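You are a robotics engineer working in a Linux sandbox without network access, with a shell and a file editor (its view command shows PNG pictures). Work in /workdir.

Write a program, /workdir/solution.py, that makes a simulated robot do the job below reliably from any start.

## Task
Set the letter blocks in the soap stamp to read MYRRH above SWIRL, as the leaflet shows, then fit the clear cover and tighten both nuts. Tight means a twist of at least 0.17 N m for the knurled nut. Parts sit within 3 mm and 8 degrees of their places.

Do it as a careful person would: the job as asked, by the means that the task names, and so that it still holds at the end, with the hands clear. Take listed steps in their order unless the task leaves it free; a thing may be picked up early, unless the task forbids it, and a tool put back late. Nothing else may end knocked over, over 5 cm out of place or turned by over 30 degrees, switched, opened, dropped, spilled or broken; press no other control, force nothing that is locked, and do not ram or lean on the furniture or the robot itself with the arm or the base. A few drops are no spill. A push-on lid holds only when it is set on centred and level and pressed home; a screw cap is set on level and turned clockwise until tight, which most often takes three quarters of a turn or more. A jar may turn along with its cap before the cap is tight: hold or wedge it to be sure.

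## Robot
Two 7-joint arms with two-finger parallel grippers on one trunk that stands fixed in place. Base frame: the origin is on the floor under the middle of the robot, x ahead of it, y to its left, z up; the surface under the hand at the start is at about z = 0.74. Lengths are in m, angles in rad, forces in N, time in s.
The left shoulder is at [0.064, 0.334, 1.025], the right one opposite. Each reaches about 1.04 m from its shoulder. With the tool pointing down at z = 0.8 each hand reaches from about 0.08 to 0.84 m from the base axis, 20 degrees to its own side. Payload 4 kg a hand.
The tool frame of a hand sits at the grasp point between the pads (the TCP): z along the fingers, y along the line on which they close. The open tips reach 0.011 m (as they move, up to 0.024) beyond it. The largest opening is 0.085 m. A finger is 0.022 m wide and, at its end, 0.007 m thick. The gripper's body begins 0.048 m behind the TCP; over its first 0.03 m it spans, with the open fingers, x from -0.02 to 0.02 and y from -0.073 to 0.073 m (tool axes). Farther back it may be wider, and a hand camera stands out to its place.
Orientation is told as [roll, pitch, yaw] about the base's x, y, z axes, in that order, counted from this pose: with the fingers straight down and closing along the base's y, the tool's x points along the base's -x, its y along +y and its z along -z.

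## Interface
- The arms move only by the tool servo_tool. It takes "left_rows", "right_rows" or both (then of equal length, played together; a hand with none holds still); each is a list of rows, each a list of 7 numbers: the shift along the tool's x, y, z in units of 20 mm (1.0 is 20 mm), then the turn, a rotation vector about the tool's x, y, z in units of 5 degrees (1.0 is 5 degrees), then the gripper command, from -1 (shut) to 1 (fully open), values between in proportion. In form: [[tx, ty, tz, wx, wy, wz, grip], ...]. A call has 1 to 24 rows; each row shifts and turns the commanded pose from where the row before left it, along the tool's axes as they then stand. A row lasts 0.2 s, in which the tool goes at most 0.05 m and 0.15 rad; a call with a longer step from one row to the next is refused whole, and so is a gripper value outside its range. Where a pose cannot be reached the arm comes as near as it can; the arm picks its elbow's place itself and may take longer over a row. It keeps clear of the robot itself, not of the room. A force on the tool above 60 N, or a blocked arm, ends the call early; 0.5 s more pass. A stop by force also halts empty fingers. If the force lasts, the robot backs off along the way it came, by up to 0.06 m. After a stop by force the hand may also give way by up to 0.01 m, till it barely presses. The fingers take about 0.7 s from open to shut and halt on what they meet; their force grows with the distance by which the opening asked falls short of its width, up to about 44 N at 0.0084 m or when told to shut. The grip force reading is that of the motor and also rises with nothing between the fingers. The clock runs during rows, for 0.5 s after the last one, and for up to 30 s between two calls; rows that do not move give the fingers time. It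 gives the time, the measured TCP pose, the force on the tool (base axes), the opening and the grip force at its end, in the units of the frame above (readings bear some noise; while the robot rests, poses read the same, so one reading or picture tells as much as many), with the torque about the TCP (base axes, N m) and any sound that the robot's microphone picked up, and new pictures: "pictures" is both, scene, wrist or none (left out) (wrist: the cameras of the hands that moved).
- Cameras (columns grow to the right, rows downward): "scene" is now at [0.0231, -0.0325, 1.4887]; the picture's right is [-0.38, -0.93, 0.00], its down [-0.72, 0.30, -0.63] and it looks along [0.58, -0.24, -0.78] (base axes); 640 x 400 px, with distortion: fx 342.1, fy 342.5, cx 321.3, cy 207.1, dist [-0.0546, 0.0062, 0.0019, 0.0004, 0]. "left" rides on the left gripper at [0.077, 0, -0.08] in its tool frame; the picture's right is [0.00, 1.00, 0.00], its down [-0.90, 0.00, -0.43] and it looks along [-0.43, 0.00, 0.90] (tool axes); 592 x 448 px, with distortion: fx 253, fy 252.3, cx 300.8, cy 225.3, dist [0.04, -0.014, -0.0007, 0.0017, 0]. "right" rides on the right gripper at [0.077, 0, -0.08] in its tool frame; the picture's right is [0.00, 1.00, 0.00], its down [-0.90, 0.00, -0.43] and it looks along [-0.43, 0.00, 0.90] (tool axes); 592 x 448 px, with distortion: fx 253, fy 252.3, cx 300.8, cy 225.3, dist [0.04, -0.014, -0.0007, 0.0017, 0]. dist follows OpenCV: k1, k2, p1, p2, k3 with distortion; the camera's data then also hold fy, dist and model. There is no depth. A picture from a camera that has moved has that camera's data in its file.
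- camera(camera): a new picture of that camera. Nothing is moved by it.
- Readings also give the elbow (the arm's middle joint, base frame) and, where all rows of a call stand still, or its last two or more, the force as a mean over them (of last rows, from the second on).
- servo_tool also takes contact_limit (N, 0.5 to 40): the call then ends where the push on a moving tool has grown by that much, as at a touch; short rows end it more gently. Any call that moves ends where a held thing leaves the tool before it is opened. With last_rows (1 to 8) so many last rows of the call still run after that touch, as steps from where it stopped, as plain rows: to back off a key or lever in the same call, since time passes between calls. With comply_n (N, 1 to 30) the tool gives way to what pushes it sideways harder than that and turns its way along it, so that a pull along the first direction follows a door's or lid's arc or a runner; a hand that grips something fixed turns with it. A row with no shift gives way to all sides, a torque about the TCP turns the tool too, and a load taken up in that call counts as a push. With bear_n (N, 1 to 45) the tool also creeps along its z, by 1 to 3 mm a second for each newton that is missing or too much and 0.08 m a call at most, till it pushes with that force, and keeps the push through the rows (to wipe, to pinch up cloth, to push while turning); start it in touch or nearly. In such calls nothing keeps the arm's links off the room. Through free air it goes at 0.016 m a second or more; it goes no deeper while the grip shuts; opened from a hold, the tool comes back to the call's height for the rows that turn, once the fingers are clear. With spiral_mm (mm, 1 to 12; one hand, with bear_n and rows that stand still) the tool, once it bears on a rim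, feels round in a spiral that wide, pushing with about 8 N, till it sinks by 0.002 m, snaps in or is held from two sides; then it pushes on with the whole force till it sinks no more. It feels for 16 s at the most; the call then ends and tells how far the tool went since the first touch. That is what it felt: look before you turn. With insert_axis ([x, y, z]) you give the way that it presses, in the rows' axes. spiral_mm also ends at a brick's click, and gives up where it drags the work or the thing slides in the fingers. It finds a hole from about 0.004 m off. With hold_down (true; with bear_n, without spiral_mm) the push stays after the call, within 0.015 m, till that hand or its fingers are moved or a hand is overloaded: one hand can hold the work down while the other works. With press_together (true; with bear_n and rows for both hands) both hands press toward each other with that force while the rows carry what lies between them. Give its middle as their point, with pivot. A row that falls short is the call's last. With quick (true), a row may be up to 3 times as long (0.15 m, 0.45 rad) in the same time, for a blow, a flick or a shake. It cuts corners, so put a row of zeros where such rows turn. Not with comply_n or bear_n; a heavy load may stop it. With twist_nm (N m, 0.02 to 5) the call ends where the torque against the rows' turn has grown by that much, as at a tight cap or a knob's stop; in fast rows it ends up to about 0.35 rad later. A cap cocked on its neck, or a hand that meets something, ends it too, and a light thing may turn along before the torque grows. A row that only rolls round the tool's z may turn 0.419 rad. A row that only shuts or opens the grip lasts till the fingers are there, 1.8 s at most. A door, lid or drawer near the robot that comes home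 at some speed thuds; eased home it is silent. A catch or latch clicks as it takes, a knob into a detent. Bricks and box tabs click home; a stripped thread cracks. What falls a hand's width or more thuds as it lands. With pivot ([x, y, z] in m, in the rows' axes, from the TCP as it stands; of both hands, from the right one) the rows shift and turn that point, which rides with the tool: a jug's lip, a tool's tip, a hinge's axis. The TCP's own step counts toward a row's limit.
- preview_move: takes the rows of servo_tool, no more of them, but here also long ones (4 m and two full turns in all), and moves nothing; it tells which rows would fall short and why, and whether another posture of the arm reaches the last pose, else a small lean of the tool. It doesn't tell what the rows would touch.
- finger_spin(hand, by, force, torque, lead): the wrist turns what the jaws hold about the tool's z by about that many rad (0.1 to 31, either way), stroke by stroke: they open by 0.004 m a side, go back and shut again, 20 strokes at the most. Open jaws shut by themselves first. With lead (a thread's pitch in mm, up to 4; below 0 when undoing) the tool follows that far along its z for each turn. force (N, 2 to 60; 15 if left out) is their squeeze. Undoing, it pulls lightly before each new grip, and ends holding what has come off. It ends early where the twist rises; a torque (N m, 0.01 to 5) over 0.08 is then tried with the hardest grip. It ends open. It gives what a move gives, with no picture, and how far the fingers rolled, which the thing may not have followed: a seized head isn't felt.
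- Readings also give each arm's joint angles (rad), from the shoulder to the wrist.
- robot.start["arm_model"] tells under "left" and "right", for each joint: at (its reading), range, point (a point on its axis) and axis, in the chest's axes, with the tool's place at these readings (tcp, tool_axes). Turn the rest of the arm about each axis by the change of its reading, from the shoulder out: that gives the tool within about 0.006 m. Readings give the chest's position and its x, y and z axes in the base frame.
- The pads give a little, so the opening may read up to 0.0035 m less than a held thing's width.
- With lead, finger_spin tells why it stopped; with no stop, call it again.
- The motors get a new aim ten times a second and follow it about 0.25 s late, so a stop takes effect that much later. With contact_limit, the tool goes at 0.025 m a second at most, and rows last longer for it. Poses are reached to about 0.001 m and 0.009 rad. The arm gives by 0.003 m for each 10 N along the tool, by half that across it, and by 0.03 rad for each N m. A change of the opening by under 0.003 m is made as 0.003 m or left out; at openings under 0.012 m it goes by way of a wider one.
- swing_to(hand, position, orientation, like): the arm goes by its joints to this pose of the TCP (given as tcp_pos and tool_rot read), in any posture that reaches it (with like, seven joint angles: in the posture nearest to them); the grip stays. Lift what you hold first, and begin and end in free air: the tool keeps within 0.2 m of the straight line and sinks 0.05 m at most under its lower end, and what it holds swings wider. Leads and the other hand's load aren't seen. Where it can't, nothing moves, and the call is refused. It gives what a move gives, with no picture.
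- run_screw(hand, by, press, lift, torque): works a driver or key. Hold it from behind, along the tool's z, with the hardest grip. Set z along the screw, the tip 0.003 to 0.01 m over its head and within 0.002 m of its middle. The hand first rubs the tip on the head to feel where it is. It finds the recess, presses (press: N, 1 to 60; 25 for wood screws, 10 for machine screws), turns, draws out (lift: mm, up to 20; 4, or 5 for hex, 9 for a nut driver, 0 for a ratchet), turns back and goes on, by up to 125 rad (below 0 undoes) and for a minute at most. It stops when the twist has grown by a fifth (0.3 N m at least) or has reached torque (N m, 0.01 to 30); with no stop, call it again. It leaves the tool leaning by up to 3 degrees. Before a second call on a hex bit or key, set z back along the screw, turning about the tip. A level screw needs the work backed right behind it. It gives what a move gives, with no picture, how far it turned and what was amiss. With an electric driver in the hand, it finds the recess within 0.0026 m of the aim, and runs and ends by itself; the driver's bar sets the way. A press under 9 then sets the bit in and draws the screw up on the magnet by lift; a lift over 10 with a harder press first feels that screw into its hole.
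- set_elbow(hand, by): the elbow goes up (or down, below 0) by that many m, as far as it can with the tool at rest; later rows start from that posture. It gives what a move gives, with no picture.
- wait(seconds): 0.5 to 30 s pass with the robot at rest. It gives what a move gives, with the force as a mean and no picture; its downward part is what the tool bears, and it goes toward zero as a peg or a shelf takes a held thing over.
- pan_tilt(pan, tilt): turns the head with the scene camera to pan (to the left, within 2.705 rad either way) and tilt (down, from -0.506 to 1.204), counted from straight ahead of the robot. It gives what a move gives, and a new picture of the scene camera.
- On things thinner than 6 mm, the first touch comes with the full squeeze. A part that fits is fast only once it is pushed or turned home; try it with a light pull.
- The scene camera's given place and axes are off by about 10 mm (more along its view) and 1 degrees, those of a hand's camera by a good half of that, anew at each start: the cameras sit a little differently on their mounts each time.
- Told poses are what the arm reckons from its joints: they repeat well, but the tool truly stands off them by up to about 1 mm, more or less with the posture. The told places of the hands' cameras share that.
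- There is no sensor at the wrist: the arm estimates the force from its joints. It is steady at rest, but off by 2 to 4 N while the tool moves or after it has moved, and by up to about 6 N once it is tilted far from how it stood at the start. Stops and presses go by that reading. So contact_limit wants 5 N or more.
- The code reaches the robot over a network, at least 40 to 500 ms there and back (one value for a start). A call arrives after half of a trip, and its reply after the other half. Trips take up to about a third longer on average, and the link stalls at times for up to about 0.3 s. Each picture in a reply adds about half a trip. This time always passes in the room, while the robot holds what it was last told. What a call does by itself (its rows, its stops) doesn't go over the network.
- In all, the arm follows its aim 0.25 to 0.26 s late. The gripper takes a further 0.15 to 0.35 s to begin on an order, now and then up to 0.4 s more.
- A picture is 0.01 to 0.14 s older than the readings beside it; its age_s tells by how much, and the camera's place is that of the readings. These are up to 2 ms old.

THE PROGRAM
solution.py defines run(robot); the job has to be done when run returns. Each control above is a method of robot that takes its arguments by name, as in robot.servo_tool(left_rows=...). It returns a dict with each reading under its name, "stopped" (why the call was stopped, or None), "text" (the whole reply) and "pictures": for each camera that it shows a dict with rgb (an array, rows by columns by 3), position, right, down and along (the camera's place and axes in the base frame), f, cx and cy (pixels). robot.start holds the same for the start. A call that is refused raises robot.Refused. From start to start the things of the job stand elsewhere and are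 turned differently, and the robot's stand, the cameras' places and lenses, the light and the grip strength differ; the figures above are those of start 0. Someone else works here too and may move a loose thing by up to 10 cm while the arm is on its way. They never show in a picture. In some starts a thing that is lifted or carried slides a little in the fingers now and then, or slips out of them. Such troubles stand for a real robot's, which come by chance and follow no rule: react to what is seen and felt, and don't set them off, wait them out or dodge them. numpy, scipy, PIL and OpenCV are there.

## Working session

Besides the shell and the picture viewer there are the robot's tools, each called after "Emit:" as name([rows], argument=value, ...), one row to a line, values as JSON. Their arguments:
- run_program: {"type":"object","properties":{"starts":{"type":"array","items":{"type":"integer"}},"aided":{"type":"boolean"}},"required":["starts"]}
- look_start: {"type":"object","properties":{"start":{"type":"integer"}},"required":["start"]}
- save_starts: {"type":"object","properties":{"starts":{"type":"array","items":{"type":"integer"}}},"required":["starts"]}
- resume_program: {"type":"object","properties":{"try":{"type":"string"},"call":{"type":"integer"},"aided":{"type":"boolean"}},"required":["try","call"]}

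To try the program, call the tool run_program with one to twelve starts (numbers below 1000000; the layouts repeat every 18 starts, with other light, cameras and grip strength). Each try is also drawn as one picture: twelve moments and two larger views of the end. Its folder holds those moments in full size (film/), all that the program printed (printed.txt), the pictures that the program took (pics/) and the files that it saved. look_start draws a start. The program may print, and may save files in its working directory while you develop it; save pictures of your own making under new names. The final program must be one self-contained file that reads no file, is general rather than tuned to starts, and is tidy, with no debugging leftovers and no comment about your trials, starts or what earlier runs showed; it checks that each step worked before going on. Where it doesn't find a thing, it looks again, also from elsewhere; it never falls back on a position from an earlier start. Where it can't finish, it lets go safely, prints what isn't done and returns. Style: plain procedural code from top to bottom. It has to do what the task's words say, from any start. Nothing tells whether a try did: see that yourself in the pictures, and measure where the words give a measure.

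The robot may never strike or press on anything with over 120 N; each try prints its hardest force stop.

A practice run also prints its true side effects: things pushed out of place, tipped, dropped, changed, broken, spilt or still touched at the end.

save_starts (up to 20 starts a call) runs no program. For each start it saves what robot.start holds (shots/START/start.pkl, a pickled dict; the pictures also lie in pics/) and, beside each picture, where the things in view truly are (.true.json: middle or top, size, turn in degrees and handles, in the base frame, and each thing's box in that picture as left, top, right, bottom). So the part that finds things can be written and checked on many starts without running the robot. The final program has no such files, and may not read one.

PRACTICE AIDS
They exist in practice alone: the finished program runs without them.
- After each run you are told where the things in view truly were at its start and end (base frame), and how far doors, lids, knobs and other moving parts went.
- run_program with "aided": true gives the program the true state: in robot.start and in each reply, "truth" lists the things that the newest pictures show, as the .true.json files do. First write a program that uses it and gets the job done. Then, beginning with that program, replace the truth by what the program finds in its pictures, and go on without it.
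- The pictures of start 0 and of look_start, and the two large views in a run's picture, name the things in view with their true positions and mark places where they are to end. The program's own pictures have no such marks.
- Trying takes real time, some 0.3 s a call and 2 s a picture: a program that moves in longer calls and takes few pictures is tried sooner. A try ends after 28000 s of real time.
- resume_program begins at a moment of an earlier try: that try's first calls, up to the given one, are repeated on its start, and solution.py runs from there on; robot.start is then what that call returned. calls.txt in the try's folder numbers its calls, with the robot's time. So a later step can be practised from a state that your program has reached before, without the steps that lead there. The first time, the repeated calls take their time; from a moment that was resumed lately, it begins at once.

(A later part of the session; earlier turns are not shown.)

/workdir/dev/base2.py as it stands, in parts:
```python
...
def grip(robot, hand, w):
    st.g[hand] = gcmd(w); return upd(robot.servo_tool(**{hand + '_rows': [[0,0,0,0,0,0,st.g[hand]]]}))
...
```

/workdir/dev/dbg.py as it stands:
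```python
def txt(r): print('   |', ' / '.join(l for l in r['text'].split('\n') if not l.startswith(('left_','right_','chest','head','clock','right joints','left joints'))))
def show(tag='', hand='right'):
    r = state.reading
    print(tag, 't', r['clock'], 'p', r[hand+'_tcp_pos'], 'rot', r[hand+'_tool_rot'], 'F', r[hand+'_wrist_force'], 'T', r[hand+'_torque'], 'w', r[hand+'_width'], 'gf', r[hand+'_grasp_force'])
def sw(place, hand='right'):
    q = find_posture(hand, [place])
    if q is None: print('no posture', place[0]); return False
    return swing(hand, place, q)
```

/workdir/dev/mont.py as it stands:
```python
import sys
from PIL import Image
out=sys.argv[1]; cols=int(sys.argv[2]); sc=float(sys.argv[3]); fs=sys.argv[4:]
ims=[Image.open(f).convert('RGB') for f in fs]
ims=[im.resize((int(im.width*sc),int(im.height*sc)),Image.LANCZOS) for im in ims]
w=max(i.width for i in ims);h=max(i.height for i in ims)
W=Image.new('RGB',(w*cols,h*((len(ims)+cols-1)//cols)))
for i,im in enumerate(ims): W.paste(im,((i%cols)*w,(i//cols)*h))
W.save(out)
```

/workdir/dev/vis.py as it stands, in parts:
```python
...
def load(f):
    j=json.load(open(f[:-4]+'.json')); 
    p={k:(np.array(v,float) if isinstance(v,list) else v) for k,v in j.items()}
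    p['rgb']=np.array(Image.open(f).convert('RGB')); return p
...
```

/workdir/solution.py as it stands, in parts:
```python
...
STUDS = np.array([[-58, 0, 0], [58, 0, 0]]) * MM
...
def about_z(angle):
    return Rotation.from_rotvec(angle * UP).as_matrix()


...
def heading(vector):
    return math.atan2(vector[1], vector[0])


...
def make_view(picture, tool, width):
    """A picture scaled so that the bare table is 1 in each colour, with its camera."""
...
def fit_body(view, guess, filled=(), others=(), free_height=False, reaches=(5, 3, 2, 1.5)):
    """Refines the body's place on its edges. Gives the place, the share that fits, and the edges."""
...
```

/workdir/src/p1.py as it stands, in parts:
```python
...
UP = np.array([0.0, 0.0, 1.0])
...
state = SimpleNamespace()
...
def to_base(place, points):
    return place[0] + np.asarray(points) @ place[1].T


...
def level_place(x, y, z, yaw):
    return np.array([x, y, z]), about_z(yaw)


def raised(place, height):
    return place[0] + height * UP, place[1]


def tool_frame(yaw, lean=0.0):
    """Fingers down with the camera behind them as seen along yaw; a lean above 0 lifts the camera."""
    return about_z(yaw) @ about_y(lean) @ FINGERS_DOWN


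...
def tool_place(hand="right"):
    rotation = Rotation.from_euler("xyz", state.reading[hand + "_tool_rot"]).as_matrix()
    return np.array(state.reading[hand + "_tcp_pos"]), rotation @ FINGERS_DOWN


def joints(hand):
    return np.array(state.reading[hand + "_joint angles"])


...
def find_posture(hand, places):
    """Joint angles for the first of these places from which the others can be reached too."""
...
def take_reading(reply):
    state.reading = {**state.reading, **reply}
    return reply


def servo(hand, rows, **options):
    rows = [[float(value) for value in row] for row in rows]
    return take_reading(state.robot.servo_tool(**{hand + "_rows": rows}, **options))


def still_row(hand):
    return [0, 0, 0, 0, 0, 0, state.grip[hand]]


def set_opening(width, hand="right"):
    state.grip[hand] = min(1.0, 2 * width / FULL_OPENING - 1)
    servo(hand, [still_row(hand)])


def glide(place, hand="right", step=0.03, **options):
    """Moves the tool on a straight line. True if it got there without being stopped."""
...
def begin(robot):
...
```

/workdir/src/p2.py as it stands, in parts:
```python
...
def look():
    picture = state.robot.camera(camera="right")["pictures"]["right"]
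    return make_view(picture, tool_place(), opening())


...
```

View /workdir/runs/009_start0/film.png

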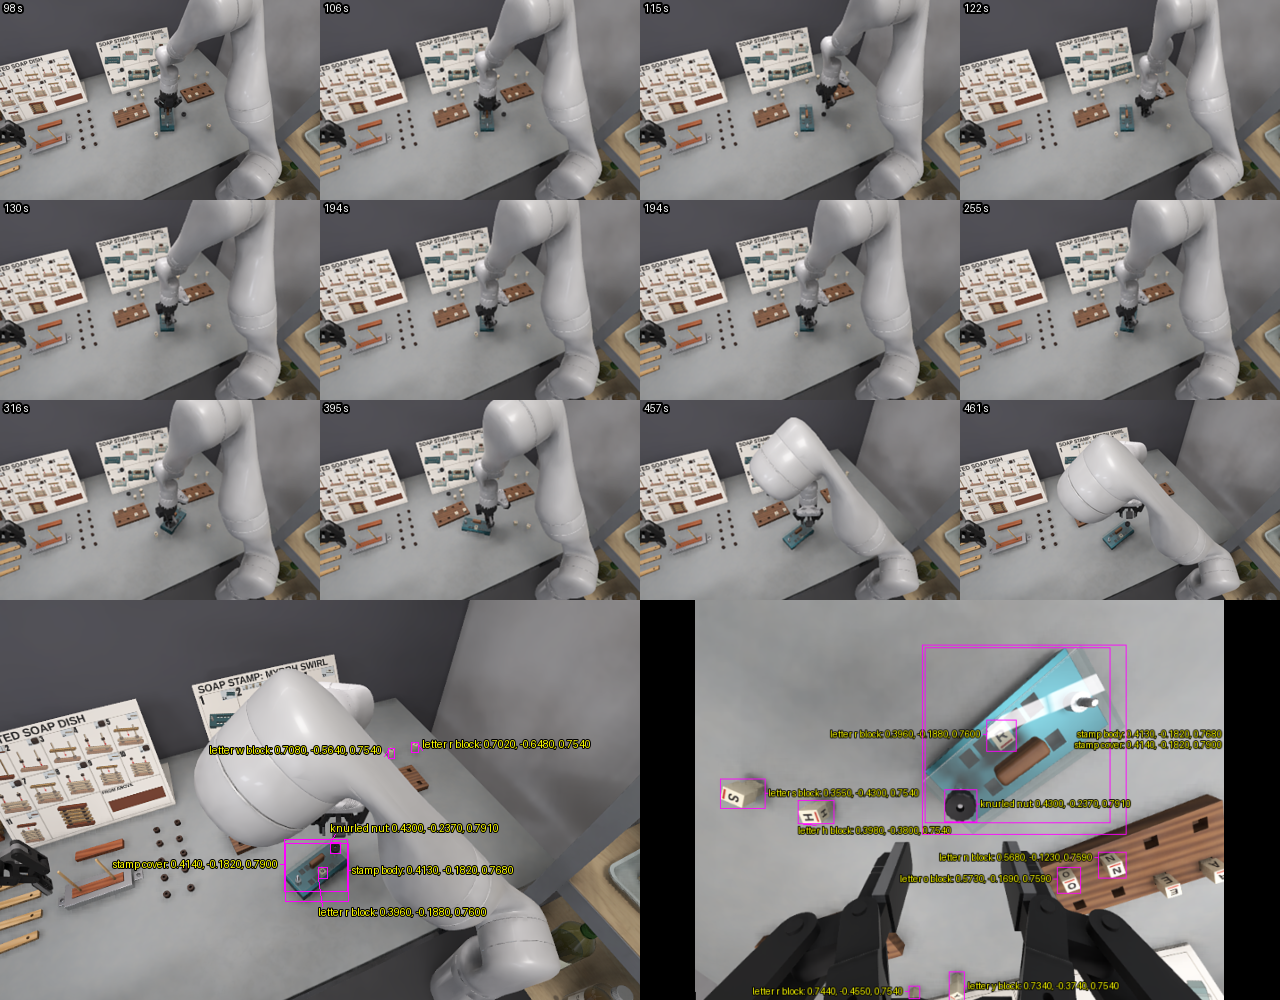

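View /workdir/dev/m.png

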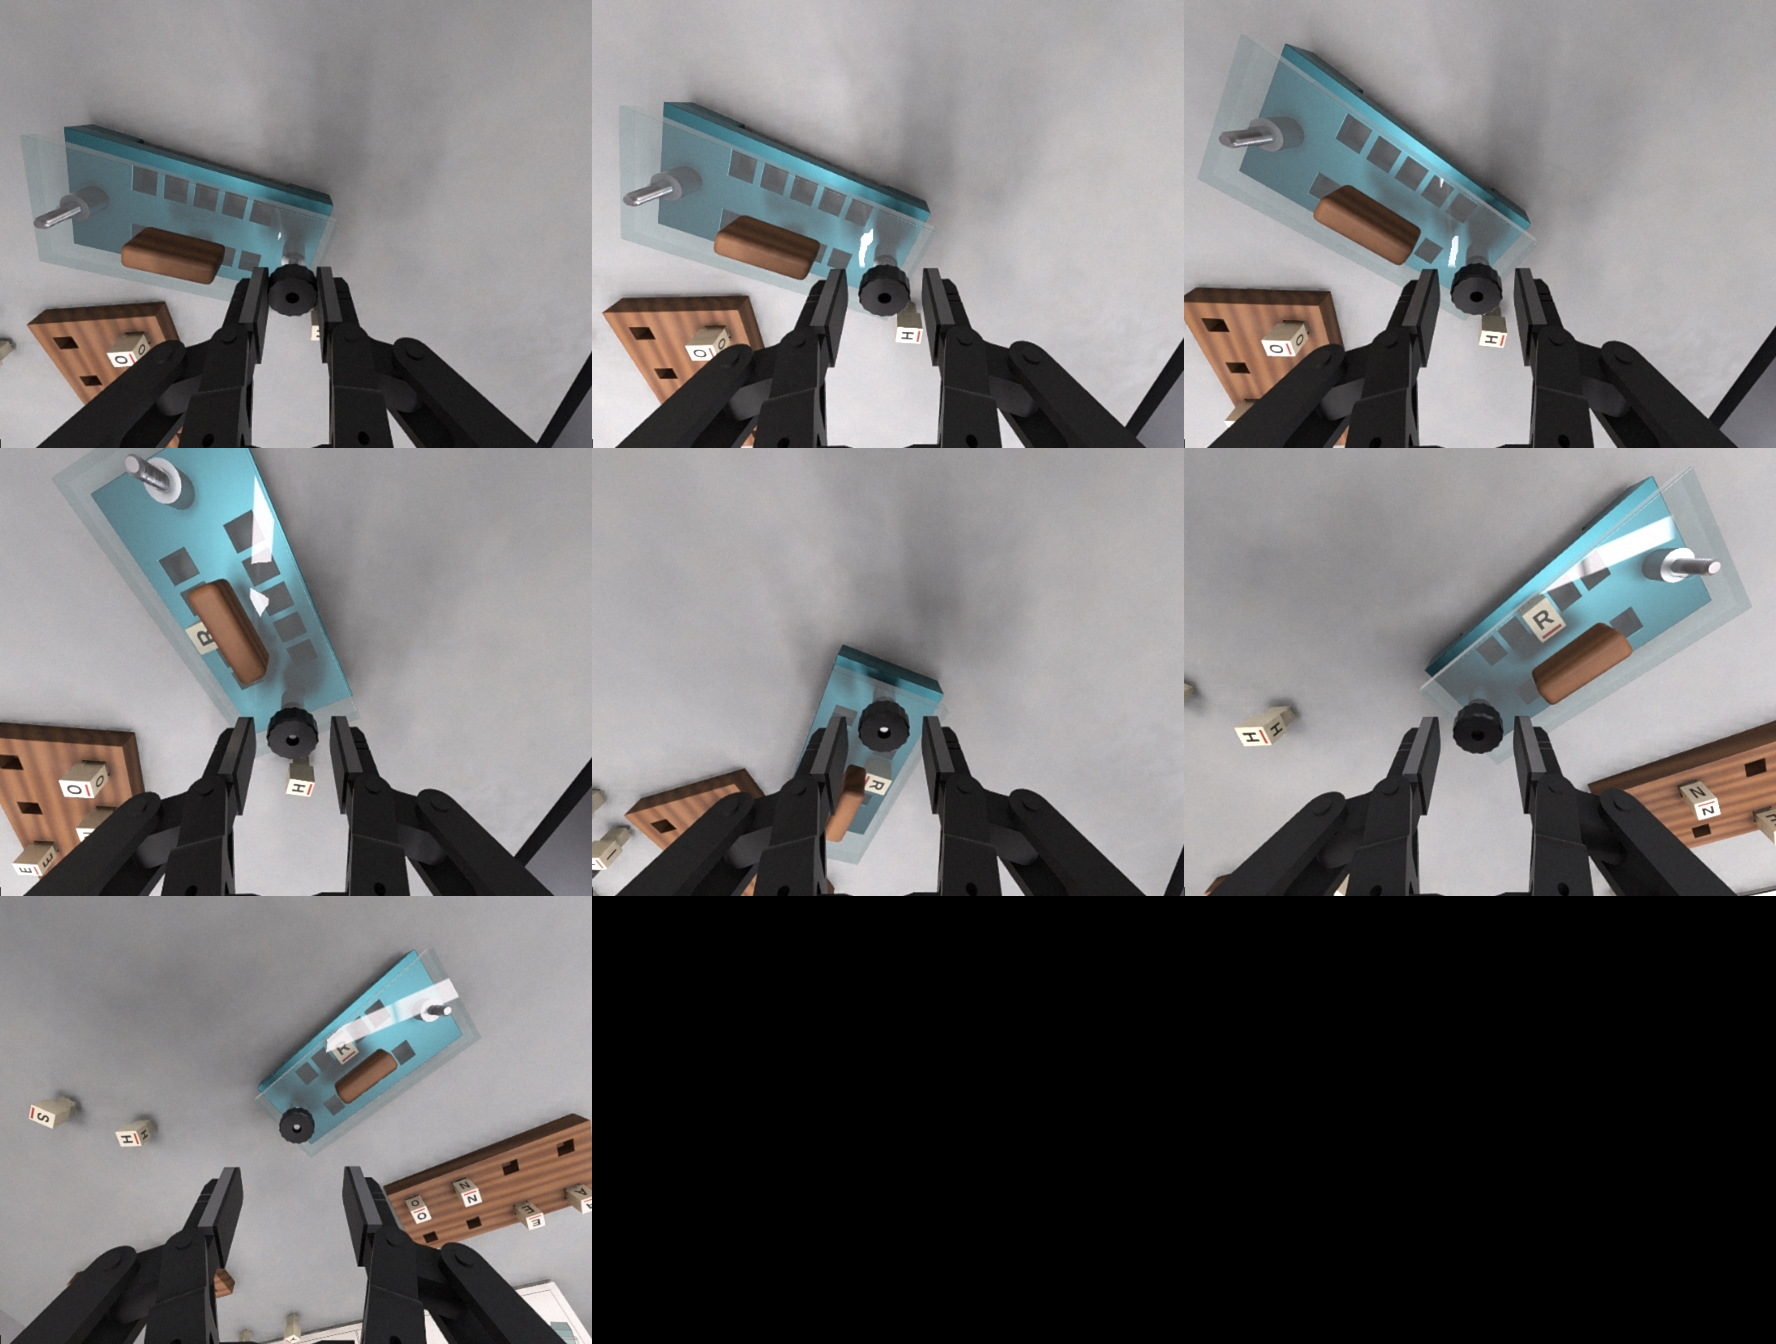

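```bash
cd /workdir && cat > dev/e8.py <<'EOF'
def roll(angle, **opts):
    n = math.ceil(abs(angle) / 0.4)
    return servo('right', [[0, 0, 0, 0, 0, np.degrees(angle / n) / 5, state.grip['right']]] * n, **opts)
def run(robot):
    begin(robot); state.grip['right'] = -1.0
    state.mount_error = np.array([3.37, -4.49, -1.51, -6.43, 9.63, 7.94]) * 1e-3
    print(state.arms['right']['range'])
    show('start'); print(joints('right'))
    for i in range(16):
        set_opening(0.033)
        r = roll(joints('right')[6] - 1.6); show('back'); print(joints('right'))
        set_opening(0); show('shut')
        r = roll(3.2, bear_n=15, twist_nm=0.15); txt(r); show('turn'); print(joints('right'))
        if i % 4 == 3: look()
        if r['stopped']: break
    look()
    for i in range(30):
        r = roll(0.06, bear_n=25); txt(r); show('more')
    look()
    state.aim['right'] = tool_place()
    set_opening(0.04); show('open'); glide(raised(tool_place(), 0.06)); look()
EOF
cat src/p1.py src/p2.py dev/dbg.py dev/e8.py > solution.py
```

```text
(no output)
```

Emit:
resume_program(try="008_start0", call=73)

```text
start 0: the program ran to its end; ended at 184 s after 39 calls; force stops 0; side effects: none; picture: runs/010_start0/film.png
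truly, at the start (base frame, m): stamp body middle [0.488, -0.262, 0.768], turned -21.0 degrees; letter m block middle [0.68, -0.194, 0.754], turned 168.0 degrees; letter y block middle [0.734, -0.374, 0.754], turned 18.0 degrees; letter r block middle [0.744, -0.455, 0.754], turned 25.0 degrees; letter r block middle [0.702, -0.648, 0.754], turned 122.0 degrees; letter h block middle [0.417, -0.171, 0.754], turned -96.0 degrees; letter s block middle [0.355, -0.43, 0.754], turned -54.0 degrees; letter w block middle [0.708, -0.564, 0.754], turned 44.0 degrees; letter i block middle [0.688, -0.151, 0.754], turned -100.0 degrees; letter r block middle [0.485, -0.545, 0.754], turned -85.0 degrees; letter l block middle [0.722, -0.199, 0.754], turned -143.0 degrees; stamp cover middle [0.618, -0.302, 0.755], turned -91.0 degrees; knurled nut middle [0.737, -0.125, 0.748], turned 18.0 degrees; knurled nut middle [0.476, -0.355, 0.748], turned -34.0 degrees; letter t block middle [0.56, -0.436, 0.759], turned -90.0 degrees; letter u block middle [0.56, -0.482, 0.759], turned -90.0 degrees
truly, at the end (base frame, m): stamp body middle [0.488, -0.258, 0.768], turned -21.0 degrees; letter m block middle [0.68, -0.194, 0.754], turned 168.0 degrees; letter r block middle [0.702, -0.648, 0.754], turned 122.0 degrees; letter h block middle [0.417, -0.171, 0.754], turned -96.0 degrees; letter s block middle [0.355, -0.43, 0.754], turned -54.0 degrees; letter w block middle [0.708, -0.564, 0.754], turned 44.0 degrees; letter i block middle [0.688, -0.151, 0.754], turned -100.0 degrees; letter r block middle [0.494, -0.241, 0.76], turned -23.0 degrees; letter l block middle [0.722, -0.199, 0.754], turned -143.0 degrees; stamp cover middle [0.487, -0.258, 0.79], turned -21.0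 degrees; knurled nut middle [0.737, -0.125, 0.748], turned 18.0 degrees; knurled nut middle [0.434, -0.236, 0.797], turned -171.0 degrees; letter o block middle [0.56, -0.164, 0.759], turned -90.0 degrees; letter n block middle [0.56, -0.118, 0.759], turned -90.0 degrees; letter holder middle [0.588, -0.095, 0.748], turned -90.0 degrees; letter t block middle [0.56, -0.436, 0.759], turned -90.0 degrees
  | 
more t 158.3 p [0.4318, -0.2373, 0.8172] rot [0.002, 0.005, -2.758] F [-4.8, -0.2, 23.5] T [-0.12, 0.27, 0.09] w 0.0248 gf 43.5
   | 
more t 159.5 p [0.4319, -0.2371, 0.817] rot [0.003, 0.002, -2.817] F [-3.9, -1.9, 24.6] T [-0.01, 0.26, -0.04] w 0.0244 gf 44.1
   | 
more t 160.7 p [0.4321, -0.2373, 0.8166] rot [0.005, 0.011, -2.874] F [-4.0, -0.6, 24.5] T [-0.14, 0.19, -0.04] w 0.0244 gf 43.0
   | 
more t 162.1 p [0.4322, -0.2373, 0.8164] rot [0.003, 0.009, -2.939] F [-4.6, -2.0, 24.1] T [0.1, 0.25, -0.03] w 0.0244 gf 43.5
   | 
more t 163.2 p [0.4322, -0.2373, 0.8162] rot [0.002, 0.012, -2.998] F [-5.6, -1.7, 24.2] T [0.03, 0.23, 0.05] w 0.0244 gf 43.7
   | 
more t 164.4 p [0.4324, -0.2372, 0.8161] rot [0.0, 0.007, -3.056] F [-3.0, 0.3, 24.4] T [-0.19, 0.52, -0.11] w 0.0244 gf 43.7
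   | 
more t 165.6 p [0.4324, -0.2369, 0.816] rot [0.003, 0.007, -3.113] F [-4.5, 0.0, 23.2] T [-0.34, 0.18, -0.01] w 0.0244 gf 43.3
   | 
more t 166.7 p [0.4324, -0.2369, 0.8158] rot [0.0, 0.007, 3.108] F [-3.5, -1.7, 25.3] T [-0.1, 0.32, 0.02] w 0.0244 gf 43.8
   | 
more t 167.9 p [0.4325, -0.2368, 0.8157] rot [0.002, 0.007, 3.048] F [-3.2, -1.7, 25.4] T [0.13, 0.37, -0.01] w 0.0244 gf 43.6
   | 
more t 169.1 p [0.4325, -0.2369, 0.8155] rot [-0.002, 0.009, 2.99] F [-2.5, -0.1, 25.6] T [0.13, 0.44, 0.02] w 0.0244 gf 43.7
   | 
more t 170.2 p [0.4327, -0.2368, 0.8152] rot [-0.003, 0.009, 2.929] F [-4.3, 0.6, 25.2] T [0.04, 0.06, -0.05] w 0.0244 gf 43.8
   | 
more t 171.4 p [0.4328, -0.2368, 0.8151] rot [0.0, 0.007, 2.869] F [-3.7, 1.2, 22.2] T [0.06, 0.17, -0.05] w 0.0244 gf 43.5
   | 
more t 172.6 p [0.4328, -0.2368, 0.815] rot [-0.005, 0.009, 2.81] F [-3.8, 0.1, 24.2] T [-0.2, 0.24, 0.05] w 0.0244 gf 44.1
   | 
more t 173.8 p [0.4328, -0.2368, 0.8148] rot [-0.007, 0.01, 2.747] F [-3.1, 1.6, 24.7] T [0.0, 0.43, -0.06] w 0.024 gf 43.8
   | 
more t 174.9 p [0.4326, -0.2368, 0.8148] rot [-0.007, 0.007, 2.688] F [-2.5, 0.1, 23.8] T [-0.02, 0.35, -0.06] w 0.024 gf 44.1
   | 
more t 176.1 p [0.4327, -0.2368, 0.8146] rot [-0.005, 0.007, 2.623] F [-3.1, 1.8, 23.9] T [-0.28, 0.26, 0.02] w 0.024 gf 43.5
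   | 
more t 177.3 p [0.4327, -0.2368, 0.8143] rot [-0.007, 0.011, 2.567] F [-4.4, 1.2, 24.0] T [-0.19, 0.22, -0.05] w 0.024 gf 43.5
   | 
more t 178.4 p [0.4332, -0.2367, 0.814] rot [-0.005, 0.007, 2.506] F [-3.2, 1.3, 24.4] T [-0.24, 0.38, 0.06] w 0.024 gf 43.0
open t 181.1 p [0.4336, -0.2372, 0.814] rot [-0.004, 0.007, 2.506] F [1.1, 0.2, 0.5] T [-0.05, 0.2, 0.12] w 0.04 gf 0.1
```

```bash
cd /workdir && head -30 runs/010_start0/printed.txt | cut -c1-400; python dev/mont.py dev/m.png 3 1 runs/010_start0/pics/*_right.png
```

```text
[[-3.05433  3.05433]
 [-2.19911  2.19911]
 [-3.05433  3.05433]
 [ 0.03491  2.53073]
 [-3.05433  3.05433]
 [-2.04204  2.04204]
 [-3.05433  3.05433]]
start t 133.4 p [0.4326, -0.2386, 0.8183] rot [-0.004, 0.0, 1.499] F [0.5, 0.0, 0.0] T [-0.08, 0.1, 0.08] w 0.0248 gf 43.5
[ 0.442  0.525  0.278  2.046 -0.244  0.597 -1.639]
back t 138.6 p [0.4323, -0.2389, 0.8184] rot [0.002, -0.002, -1.546] F [1.6, 1.1, -0.9] T [-0.19, 0.29, -0.13] w 0.0335 gf 0.1
[-0.384  0.744 -0.934  2.014  0.84   0.824  0.55 ]
shut t 140.3 p [0.4324, -0.2384, 0.8184] rot [0.005, -0.002, -1.543] F [2.5, 0.0, -0.3] T [-0.04, 0.37, -0.11] w 0.0248 gf 43.5
   | stopped in row 2 (right hand): the torque grew by the amount asked; the commanded pose is now the measured one
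turn t 142.3 p [0.4316, -0.2385, 0.8184] rot [0.003, -0.002, -1.978] F [2.9, 1.0, -1.6] T [-0.2, 0.46, 0.03] w 0.0248 gf 43.8
[-0.316  0.686 -0.813  2.018  0.738  0.757  0.211]
   | 
more t 144.2 p [0.4315, -0.2385, 0.8183] rot [0.003, -0.002, -2.04] F [-2.1, -0.6, 13.5] T [-0.29, 0.29, -0.08] w 0.0248 gf 44.1
   | 
more t 145.4 p [0.4314, -0.2384, 0.8183] rot [0.005, 0.0, -2.1] F [-3.9, -1.5, 24.5] T [-0.11, 0.37, 0.0] w 0.0248 gf 44.2
   | 
more t 146.6 p [0.4314, -0.2383, 0.8182] rot [0.009, -0.002, -2.155] F [-3.7, -1.4, 24.6] T [-0.23, 0.41, -0.07] w 0.0248 gf 44.0
   | 
more t 147.7 p [0.4314, -0.2382, 0.8181] rot [0.007, -0.001, -2.217] F [-3.9, -2.3, 22.9] T [-0.16, 0.34, 0.06] w 0.0248 gf 43.3
   | 
more t 148.9 p [0.4314, -0.2381, 0.818] rot [0.009, -0.002, -2.274] F [-7.1, -1.3, 26.3] T [-0.03, 0.27, 0.0] w 0.0248 gf 43.9
   | 
more t 150.1 p [0.4316, -0.2377, 0.8176] rot [0.005, -0.002, -2.341] F [-4.8, -3.4, 24.1] T [-0.1, 0.26, -0.02] w 0.0248 gf 43.6
   | 
more t 151.2 p [0.4316, -0.2377, 0.8176] rot [0.007, 0.0, -2.395] F [-5.1, -1.7, 26.5] T [-0.13, 0.66, -0.06] w 0.0248 gf 43.4
   | 
```

```bash
cd /workdir && cat > dev/e9.py <<'EOF'
def run(robot):
    begin(robot); state.grip['right'] = -1.0
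    state.mount_error = np.array([3.37, -4.49, -1.51, -6.43, 9.63, 7.94]) * 1e-3
    body = level_place(0.487, -0.260, 0.758, np.radians(-21))
    here = tool_place()
    set_opening(0.04); glide(raised(here, 0.05))
    p = (here[0], tool_frame(np.radians(-21) + 0.6))
    sw(raised(p, 0.05)); glide(p); show('right'); print(joints('right'))
    set_opening(0, 'left')
    R = tool_frame(-np.pi / 2, -0.65)
    tip = to_base(body, [0.058, 0.022, 0.023])
    q = (tip - 0.024 * R[:, 2] + 0.004 * UP, R)
    print(sw(raised(q, 0.08), 'left')); glide(raised(q, 0.008), 'left'); print(glide(raised(q, -0.01), 'left', step=0.003, contact_limit=6)); show('left', 'left')
    r = servo('left', [still_row('left')] * 8, bear_n=15, hold_down=True, insert_axis=list(R.T @ -UP)); txt(r); show('left', 'left')
    look()
    for by in (0.5, 1.0, 2.0, 3.0):
        r = take_reading(robot.finger_spin(hand='right', by=by, force=15, torque=0.2, lead=1.0)); txt(r); show('spin'); print(joints('right'))
    for i in range(4):
        r = take_reading(robot.finger_spin(hand='right', by=12.5, force=15, torque=0.2, lead=1.0))
        txt(r); show('spin'); print(r['stopped'], joints('right')); look()
        if r['stopped'] or '12.4' not in r['text']: break
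    for tq in (0.2, 0.3, 0.45, 0.6, 0.8, 1.2):
        r = take_reading(robot.finger_spin(hand='right', by=2.0, force=15, torque=tq, lead=1.0))
        print('torque', tq); txt(r); show('spin'); look()
    print(r.keys())
EOF
cat src/p1.py src/p2.py dev/dbg.py dev/e9.py > solution.py
```

```text
(no output)
```

Emit:
resume_program(try="008_start0", call=73)

```text
start 0: the program ran to its end; ended at 234 s after 28 calls; force stops 0; side effects: st cover is still touched; picture: runs/011_start0/film.png
truly, at the start (base frame, m): stamp body middle [0.488, -0.262, 0.768], turned -21.0 degrees; letter m block middle [0.68, -0.194, 0.754], turned 168.0 degrees; letter y block middle [0.734, -0.374, 0.754], turned 18.0 degrees; letter r block middle [0.744, -0.455, 0.754], turned 25.0 degrees; letter r block middle [0.702, -0.648, 0.754], turned 122.0 degrees; letter h block middle [0.417, -0.171, 0.754], turned -96.0 degrees; letter s block middle [0.355, -0.43, 0.754], turned -54.0 degrees; letter w block middle [0.708, -0.564, 0.754], turned 44.0 degrees; letter i block middle [0.688, -0.151, 0.754], turned -100.0 degrees; letter r block middle [0.485, -0.545, 0.754], turned -85.0 degrees; letter l block middle [0.722, -0.199, 0.754], turned -143.0 degrees; stamp cover middle [0.618, -0.302, 0.755], turned -91.0 degrees; knurled nut middle [0.737, -0.125, 0.748], turned 18.0 degrees; knurled nut middle [0.476, -0.355, 0.748], turned -34.0 degrees; letter t block middle [0.56, -0.436, 0.759], turned -90.0 degrees; letter u block middle [0.56, -0.482, 0.759], turned -90.0 degrees
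truly, at the end (base frame, m): stamp body middle [0.488, -0.263, 0.768], turned -19.0 degrees; letter m block middle [0.68, -0.194, 0.754], turned 168.0 degrees; letter r block middle [0.744, -0.455, 0.754], turned 25.0 degrees; letter r block middle [0.702, -0.648, 0.754], turned 122.0 degrees; letter h block middle [0.417, -0.171, 0.754], turned -96.0 degrees; letter s block middle [0.355, -0.43, 0.754], turned -54.0 degrees; letter w block middle [0.708, -0.564, 0.754], turned 44.0 degrees; letter i block middle [0.688, -0.151, 0.754], turned -100.0 degrees; letter l block middle [0.722, -0.199, 0.754], turned -143.0 degrees; stamp cover middle [0.491, -0.261, 0.797], turned -20.0 degrees; knurled nut middle [0.737, -0.125, 0.748], turned 18.0 degrees; knurled nut middle [0.492, -0.141, 0.75], turned 177.0 degrees; letter o block middle [0.56, -0.164, 0.759], turned -90.0 degrees; letter n block middle [0.56, -0.118, 0.759], turned -90.0 degrees; letter holder middle [0.588, -0.095, 0.748], turned -90.0 degrees; letter e block middle [0.616, -0.072, 0.759], turned -90.0 degrees
/ strokes: 2
spin t 209.0 p [0.4356, -0.2373, 0.8287] rot [0.005, 0.0, -0.093] F [0.8, 1.6, -0.5] T [-0.28, 0.3, -0.01] w 0.0384 gf 0.1
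[ 0.808  0.614  0.824  2.037 -0.658  0.775 -2.813]
   | fingers rolled: 0.0 / strokes: 0 / stopped: the jaws are shut, and hold nothing
spin t 212.1 p [0.4351, -0.2368, 0.8301] rot [0.0, 0.002, -0.091] F [1.8, 0.3, 1.6] T [-0.16, 0.24, 0.0] w 0.0 gf 31.5
[ 0.817  0.613  0.829  2.033 -0.649  0.78  -2.824]
   | fingers rolled: 0.0 / strokes: 0 / stopped: the jaws are shut, and hold nothing
spin t 214.5 p [0.4351, -0.2369, 0.8301] rot [0.0, 0.002, -0.091] F [1.7, 0.3, 1.5] T [-0.16, 0.23, 0.0] w 0.0 gf 31.4
the jaws are shut, and hold nothing [ 0.817  0.613  0.829  2.033 -0.649  0.78  -2.824]
torque 0.2
   | fingers rolled: 0.0 / strokes: 0 / stopped: the jaws are shut, and hold nothing
spin t 217.7 p [0.4351, -0.2369, 0.8301] rot [0.0, 0.002, -0.091] F [1.7, 0.4, 1.6] T [-0.17, 0.23, 0.0] w 0.0 gf 31.4
torque 0.3
   | fingers rolled: 0.0 / strokes: 0 / stopped: the jaws are shut, and hold nothing
spin t 220.9 p [0.4351, -0.2369, 0.8301] rot [0.0, 0.002, -0.091] F [1.7, 0.4, 1.6] T [-0.16, 0.24, 0.0] w 0.0 gf 32.0
torque 0.45
   | fingers rolled: 0.0 / strokes: 0 / stopped: the jaws are shut, and hold nothing
spin t 224.1 p [0.4351, -0.2369, 0.83] rot [0.0, 0.002, -0.091] F [1.7, 0.5, 1.6] T [-0.19, 0.23, 0.01] w 0.0 gf 31.7
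torque 0.6
   | fingers rolled: 0.0 / strokes: 0 / stopped: the jaws are shut, and hold nothing
spin t 227.2 p [0.4351, -0.2369, 0.8301] rot [0.0, 0.002, -0.091] F [1.6, 0.3, 1.6] T [-0.17, 0.23, 0.01] w 0.0 gf 31.9
torque 0.8
   | fingers rolled: 0.0 / strokes: 0 / stopped: the jaws are shut, and hold nothing
spin t 230.4 p [0.4351, -0.2369, 0.83] rot [0.0, 0.002, -0.091] F [1.6, 0.3, 1.5] T [-0.16, 0.24, 0.0] w 0.0 gf 31.7
torque 1.2
   | fingers rolled: 0.0 / strokes: 0 / stopped: the jaws are shut, and hold nothing
spin t 233.6 p [0.4351, -0.2369, 0.83] rot [0.0, 0.002, -0.091] F [1.7, 0.4, 1.5] T [-0.16, 0.25, 0.0] w 0.0 gf 31.9
dict_keys(['stopped', 'text', 'clock', 'left_tcp_pos', 'left_tool_rot', 'left_wrist_force', 'left_mean force', 'left_still pressing with', 'left_torque', 'left_width', 'left_grasp_force', 'left_joint angles', 'left_elbow', 'right_tcp_pos', 'right_tool_rot', 'right_wrist_force', 'right_mean force', 'right_torque', 'right_width', 'right_grasp_force', 'right_joint angles', 'right_elbow', 'chest position', 'chest axes', 'head pan, tilt', 'fingers rolled', 'strokes', 'pictures'])
```

```bash
cd /workdir && head -24 runs/011_start0/printed.txt | cut -c1-400
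```

```text
right t 142.2 p [0.4325, -0.239, 0.8185] rot [0.0, 0.004, 0.237] F [2.1, 1.0, -1.7] T [-0.29, 0.43, 0.08] w 0.0396 gf 0.0
[ 0.627  0.562  0.543  2.046 -0.466  0.658 -2.679]
True
False
left t 162.3 p [0.5495, -0.2454, 0.8066] rot [-0.002, -0.648, -1.571] F [0.3, 1.6, 0.9] T [-0.2, -0.09, -0.05] w 0.0 gf 26.5
   | 
left t 164.9 p [0.5505, -0.2454, 0.8049] rot [0.003, -0.655, -1.576] F [-3.1, 7.6, 14.9] T [-0.17, -0.02, -0.12] w 0.0 gf 26.4
   | fingers rolled: 0.506 / strokes: 1
spin t 171.8 p [0.4325, -0.2383, 0.8212] rot [0.0, 0.0, -0.26] F [1.9, 1.3, 2.3] T [0.03, 0.16, -0.14] w 0.036 gf 0.0
[ 0.757  0.602  0.738  2.049 -0.616  0.723 -3.028]
   | fingers rolled: 0.995 / strokes: 1
spin t 186.6 p [0.4331, -0.2384, 0.8248] rot [0.0, -0.002, -0.194] F [1.0, 0.8, 2.2] T [0.08, 0.31, -0.05] w 0.0384 gf 0.1
[ 0.812  0.62   0.822  2.047 -0.667  0.759 -2.909]
   | fingers rolled: 2.007 / strokes: 2
spin t 209.0 p [0.4356, -0.2373, 0.8287] rot [0.005, 0.0, -0.093] F [0.8, 1.6, -0.5] T [-0.28, 0.3, -0.01] w 0.0384 gf 0.1
[ 0.808  0.614  0.824  2.037 -0.658  0.775 -2.813]
   | fingers rolled: 0.0 / strokes: 0 / stopped: the jaws are shut, and hold nothing
spin t 212.1 p [0.4351, -0.2368, 0.8301] rot [0.0, 0.002, -0.091] F [1.8, 0.3, 1.6] T [-0.16, 0.24, 0.0] w 0.0 gf 31.5
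[ 0.817  0.613  0.829  2.033 -0.649  0.78  -2.824]
   | fingers rolled: 0.0 / strokes: 0 / stopped: the jaws are shut, and hold nothing
spin t 214.5 p [0.4351, -0.2369, 0.8301] rot [0.0, 0.002, -0.091] F [1.7, 0.3, 1.5] T [-0.16, 0.23, 0.0] w 0.0 gf 31.4
the jaws are shut, and hold nothing [ 0.817  0.613  0.829  2.033 -0.649  0.78  -2.824]
torque 0.2
   | fingers rolled: 0.0 / strokes: 0 / stopped: the jaws are shut, and hold nothing
```

View /workdir/runs/011_start0/film.png

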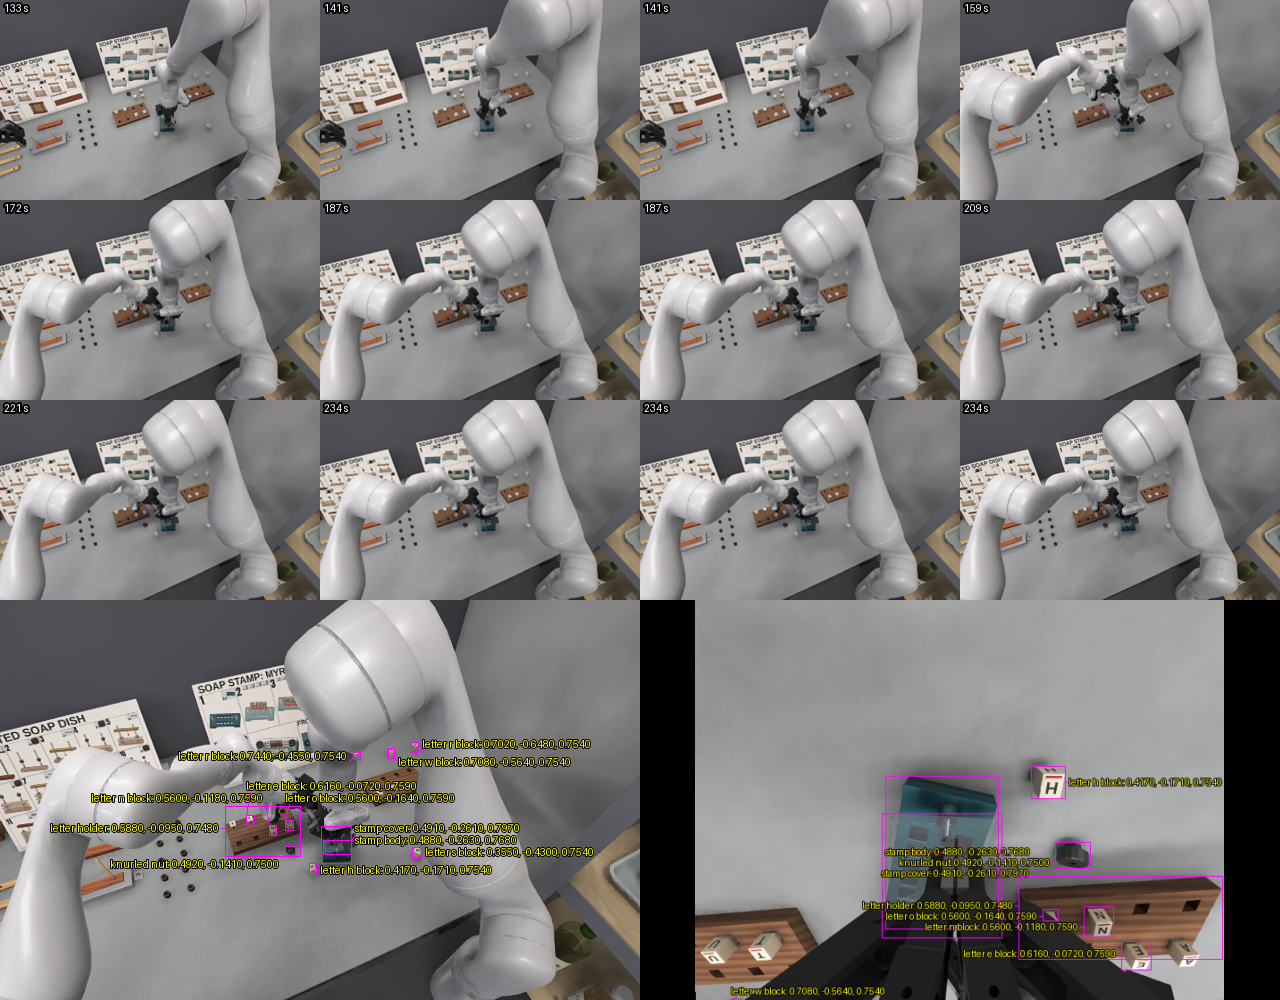

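```bash
cd /workdir && cat > dev/e9.py <<'EOF'
def run(robot):
    begin(robot); state.grip['right'] = -1.0
    state.mount_error = np.array([3.37, -4.49, -1.51, -6.43, 9.63, 7.94]) * 1e-3
    body = level_place(0.487, -0.260, 0.758, np.radians(-21))
    set_opening(0.066, 'left'); set_opening(0.085, 'left')
    R = tool_frame(np.radians(-21 + 180), -0.55)
    q = (to_base(body, [0.062, 0.0, 0.002]), R)
    print(find_posture('left', [q]))
    set_opening(0, 'left')
    R = tool_frame(-np.pi / 2 - 0.2, -0.6)
    tip = to_base(body, [0.058, 0.0, 0.037])
    q = (tip - 0.012 * R[:, 2] + 0.010 * UP, R)
    tip = to_base(body, [0.012, 0.0, 0.047])
    R = tool_frame(-np.pi / 2 - 0.5, -0.75)
    q = (tip - 0.020 * R[:, 2] + 0.008 * UP, R)
    print(sw(raised(q, 0.08), 'left')); glide(raised(q, 0.008), 'left'); print(glide(raised(q, -0.015), 'left', step=0.003, contact_limit=6)); show('left', 'left')
    r = servo('left', [still_row('left')] * 8, bear_n=20, hold_down=True, insert_axis=list(R.T @ -UP)); txt(r); show('left', 'left')
    look()
    for by in (0.5, 1.0):
        r = take_reading(robot.finger_spin(hand='right', by=by, force=15, torque=0.2, lead=1.0)); txt(r); show('spin'); print(joints('right'))
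    for i in range(4):
        r = take_reading(robot.finger_spin(hand='right', by=12.5, force=15, torque=0.2, lead=1.0))
        txt(r); show('spin'); print(r['stopped'], joints('right')); look()
        if r['stopped']: break
    for tq in (0.2, 0.3, 0.45, 0.6, 0.8, 1.2):
        r = take_reading(robot.finger_spin(hand='right', by=2.0, force=15, torque=tq, lead=1.0))
        print('torque', tq); txt(r); show('spin')
    look()
EOF
cat src/p1.py src/p2.py dev/dbg.py dev/e9.py > solution.py
```

```text
(no output)
```

Emit:
resume_program(try="008_start0", call=73)

```text
start 0: the program ran to its end; ended at 539 s after 25 calls; force stops 0; side effects: none; picture: runs/012_start0/film.png
truly, at the start (base frame, m): stamp body middle [0.488, -0.262, 0.768], turned -21.0 degrees; letter m block middle [0.68, -0.194, 0.754], turned 168.0 degrees; letter y block middle [0.734, -0.374, 0.754], turned 18.0 degrees; letter r block middle [0.744, -0.455, 0.754], turned 25.0 degrees; letter r block middle [0.702, -0.648, 0.754], turned 122.0 degrees; letter h block middle [0.417, -0.171, 0.754], turned -96.0 degrees; letter s block middle [0.355, -0.43, 0.754], turned -54.0 degrees; letter w block middle [0.708, -0.564, 0.754], turned 44.0 degrees; letter i block middle [0.688, -0.151, 0.754], turned -100.0 degrees; letter r block middle [0.485, -0.545, 0.754], turned -85.0 degrees; letter l block middle [0.722, -0.199, 0.754], turned -143.0 degrees; stamp cover middle [0.618, -0.302, 0.755], turned -91.0 degrees; knurled nut middle [0.737, -0.125, 0.748], turned 18.0 degrees; knurled nut middle [0.476, -0.355, 0.748], turned -34.0 degrees; letter t block middle [0.56, -0.436, 0.759], turned -90.0 degrees; letter u block middle [0.56, -0.482, 0.759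], turned -90.0 degrees
truly, at the end (base frame, m): stamp body middle [0.487, -0.235, 0.768], turned -1.0 degrees; letter m block middle [0.68, -0.194, 0.754], turned 168.0 degrees; letter h block middle [0.293, -0.283, 0.754], turned 102.0 degrees; letter i block middle [0.688, -0.151, 0.754], turned -100.0 degrees; letter l block middle [0.722, -0.199, 0.754], turned -143.0 degrees; stamp cover middle [0.487, -0.235, 0.79], turned -2.0 degrees; knurled nut middle [0.737, -0.125, 0.748], turned 18.0 degrees; knurled nut middle [0.429, -0.233, 0.791], turned -36.0 degrees; letter n block middle [0.57, -0.123, 0.759], turned -83.0 degrees; letter o block middle [0.576, -0.169, 0.759], turned -83.0 degrees; letter holder middle [0.596, -0.098, 0.748], turned -83.0 degrees; letter e block middle [0.621, -0.072, 0.759], turned -83.0 degrees; letter a block middle [0.616, -0.026, 0.759], turned -83.0 degrees; spacer ring middle [0.491, 0.113, 0.745], turned -90.0 degrees; spacer ring middle [0.548, 0.118, 0.745], turned -70.0 degrees; letter t block middle [0.56, -0.436, 0.759], turned -90.0 degrees
0 gf 31.5
   | 
left t 150.5 p [0.4587, -0.0967, 0.8227] rot [-0.218, -0.583, -1.368] F [0.5, 0.7, -0.8] T [-0.11, 0.01, 0.05] w 0.0 gf 32.0
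   | fingers rolled: 0.506 / strokes: 1
spin t 156.8 p [0.4321, -0.2388, 0.8181] rot [-0.002, -0.002, 0.996] F [1.1, 1.2, -0.1] T [-0.24, 0.3, -0.01] w 0.0376 gf 0.1
[ 0.565  0.545  0.452  2.051 -0.396  0.628 -1.988]
   | fingers rolled: 0.995 / strokes: 1
spin t 163.6 p [0.432, -0.238, 0.8182] rot [-0.002, 0.0, 0.0] F [0.6, -0.7, -2.1] T [0.0, 0.16, 0.0] w 0.0376 gf 0.1
[ 0.789  0.621  0.782  2.056 -0.661  0.73  -2.724]
   | fingers rolled: 12.497 / strokes: 5
spin t 223.1 p [0.433, -0.239, 0.8172] rot [-0.002, 0.0, 0.061] F [0.1, 1.1, -0.2] T [-0.18, 0.14, -0.08] w 0.0376 gf 0.1
None [ 0.848  0.663  0.887  2.056 -0.744  0.778 -2.581]
   | fingers rolled: 12.497 / strokes: 5
spin t 283.2 p [0.4323, -0.2375, 0.8154] rot [-0.007, 0.004, 0.129] F [0.8, 0.6, 0.2] T [-0.07, 0.27, -0.08] w 0.0376 gf 0.0
None [ 0.853  0.667  0.883  2.056 -0.742  0.775 -2.522]
   | fingers rolled: 12.497 / strokes: 5
spin t 343.8 p [0.431, -0.2362, 0.8137] rot [0.007, 0.001, 0.178] F [0.8, 0.0, 0.1] T [0.13, 0.3, -0.04] w 0.0376 gf 0.1
None [ 0.834  0.66   0.86   2.061 -0.749  0.766 -2.463]
   | fingers rolled: 11.1 / strokes: 6
spin t 412.0 p [0.4314, -0.2362, 0.8136] rot [0.009, -0.011, 1.639] F [0.7, 0.8, 0.9] T [-0.04, 0.28, 0.0] w 0.0376 gf 0.0
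None [ 0.56   0.56   0.452  2.044 -0.424  0.635 -1.323]
torque 0.2
   | fingers rolled: 2.007 / strokes: 2
spin t 421.1 p [0.4313, -0.2358, 0.8138] rot [0.005, 0.011, -0.361] F [1.5, 0.9, -0.2] T [-0.1, 0.21, -0.04] w 0.0376 gf 0.1
torque 0.3
   | fingers rolled: 2.007 / strokes: 2
spin t 444.1 p [0.4307, -0.2348, 0.8143] rot [0.009, 0.009, -0.25] F [1.0, 1.2, -0.8] T [-0.24, 0.31, -0.04] w 0.0376 gf 0.2
torque 0.45
   | fingers rolled: 2.007 / strokes: 3
spin t 476.1 p [0.4293, -0.2346, 0.8149] rot [0.009, -0.005, 0.375] F [1.2, 0.0, -0.8] T [-0.05, 0.24, -0.08] w 0.0376 gf 0.0
torque 0.6
   | fingers rolled: 2.007 / strokes: 3
spin t 499.4 p [0.4293, -0.2346, 0.815] rot [0.007, -0.002, 0.494] F [1.3, 1.5, 0.3] T [-0.21, 0.33, -0.09] w 0.0372 gf 0.1
torque 0.8
   | fingers rolled: 2.007 / strokes: 3
spin t 522.3 p [0.4288, -0.2338, 0.8148] rot [0.005, -0.007, 0.604] F [0.9, -0.3, -2.0] T [0.1, 0.16, -0.1] w 0.0372 gf 0.0
torque 1.2
   | fingers rolled: 2.007 / strokes: 2
spin t 538.0 p [0.4291, -0.2327, 0.8146] rot [0.002, -0.007, -0.338] F [1.0, 2.3, -1.1] T [-0.37, 0.22, -0.1] w 0.0372 gf 0.0
```

```bash
cd /workdir && head -8 runs/012_start0/printed.txt | cut -c1-500
```

```text
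None
swing refused: it found no way there; nothing moved
False
True
left t 147.9 p [0.4681, -0.1035, 0.8688] rot [-0.217, -0.583, -1.37] F [1.5, 1.6, -0.1] T [-0.19, 0.04, -0.11] w 0.0 gf 31.5
   | 
left t 150.5 p [0.4587, -0.0967, 0.8227] rot [-0.218, -0.583, -1.368] F [0.5, 0.7, -0.8] T [-0.11, 0.01, 0.05] w 0.0 gf 32.0
   | fingers rolled: 0.506 / strokes: 1
```

```bash
cd /workdir && cat > dev/lv.py <<'EOF'
import sys, json, glob, numpy as np, cv2
from PIL import Image
sys.path.insert(0, '/workdir')
def pic(path):
    d = json.load(open(path[:-4] + '.json'))
    d['rgb'] = np.array(Image.open(path).convert('RGB'))
    return d
def view_of(S, path, width=0.037):
    d = pic(path)
    A = np.stack([d['right'], d['down'], d['along']], 1)
    C = np.array([[0, 1, 0], [-0.9, 0, -0.43], [-0.43, 0, 0.9]]).T
    C = S.Rotation.from_matrix(C).as_matrix()
    R = S.Rotation.from_matrix(A @ C.T).as_matrix()
    tool = (np.array(d['position']) - R @ [0.077, 0, -0.08], R)
    return S.make_view(d, tool, width)
EOF
cat > /tmp/a.py <<'EOF'
import sys; sys.path.insert(0,'/workdir/dev')
from lv import *
import solution as S
S.state.mount_error = np.array([3.37, -4.49, -1.51, -6.43, 9.63, 7.94]) * 1e-3
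for run in ('009_start0','012_start0'):
  body = S.level_place(0.487, -0.260, 0.7589, np.radians(-21))
  for p in sorted(glob.glob(f'runs/{run}/pics/*_right.png')):
    v = view_of(S, p)
    best = None
    for a in np.radians(np.arange(-60, 10, 4)):
        st = S.to_base(body, S.STUDS[0]); R = S.about_z(a) @ body[1]
        g = (st - R @ S.STUDS[0], R)
        b, share, _ = S.fit_body(v, g, [2], reaches=(6,4,2))
        if best is None or share > best[0]: best = share, b
    print(p, round(best[0],2), best[1][0].round(4), np.degrees(S.heading(best[1][1][:,0])).round(1))
    if best[0] > 0.5: body = best[1]
EOF
python /tmp/a.py
```

```text
runs/009_start0/pics/092_right.png 0.67 [ 0.4861 -0.2591  0.7589] -21.3
runs/009_start0/pics/095_right.png 0.69 [ 0.4842 -0.2604  0.7589] -24.3
runs/009_start0/pics/098_right.png 0.64 [ 0.4777 -0.2703  0.7589] -34.2
runs/009_start0/pics/101_right.png 0.72 [ 0.4596 -0.2877  0.7589] -58.4
runs/009_start0/pics/104_right.png 0.0 [ 0.4016 -0.2893  0.7589] -118.4
runs/009_start0/pics/107_right.png 0.0 [ 0.4016 -0.2893  0.7589] -118.4
runs/009_start0/pics/110_right.png 0.16 [ 0.4461 -0.2894  0.7589] -72.5
runs/012_start0/pics/093_right.png 0.66 [ 0.4862 -0.2591  0.7589] -21.3
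runs/012_start0/pics/102_right.png 0.67 [ 0.4862 -0.2591  0.7589] -21.3
runs/012_start0/pics/108_right.png 0.66 [ 0.4865 -0.2646  0.7589] -25.5
runs/012_start0/pics/111_right.png 0.76 [ 0.4824 -0.2711  0.7589] -34.3
runs/012_start0/pics/114_right.png 0.56 [ 0.4314 -0.2939  0.7589] -92.1
runs/012_start0/pics/117_right.png 0.0 [ 0.3823 -0.2631  0.7589] -152.1
runs/012_start0/pics/127_right.png 0.0 [ 0.3823 -0.2631  0.7589] -152.1
```

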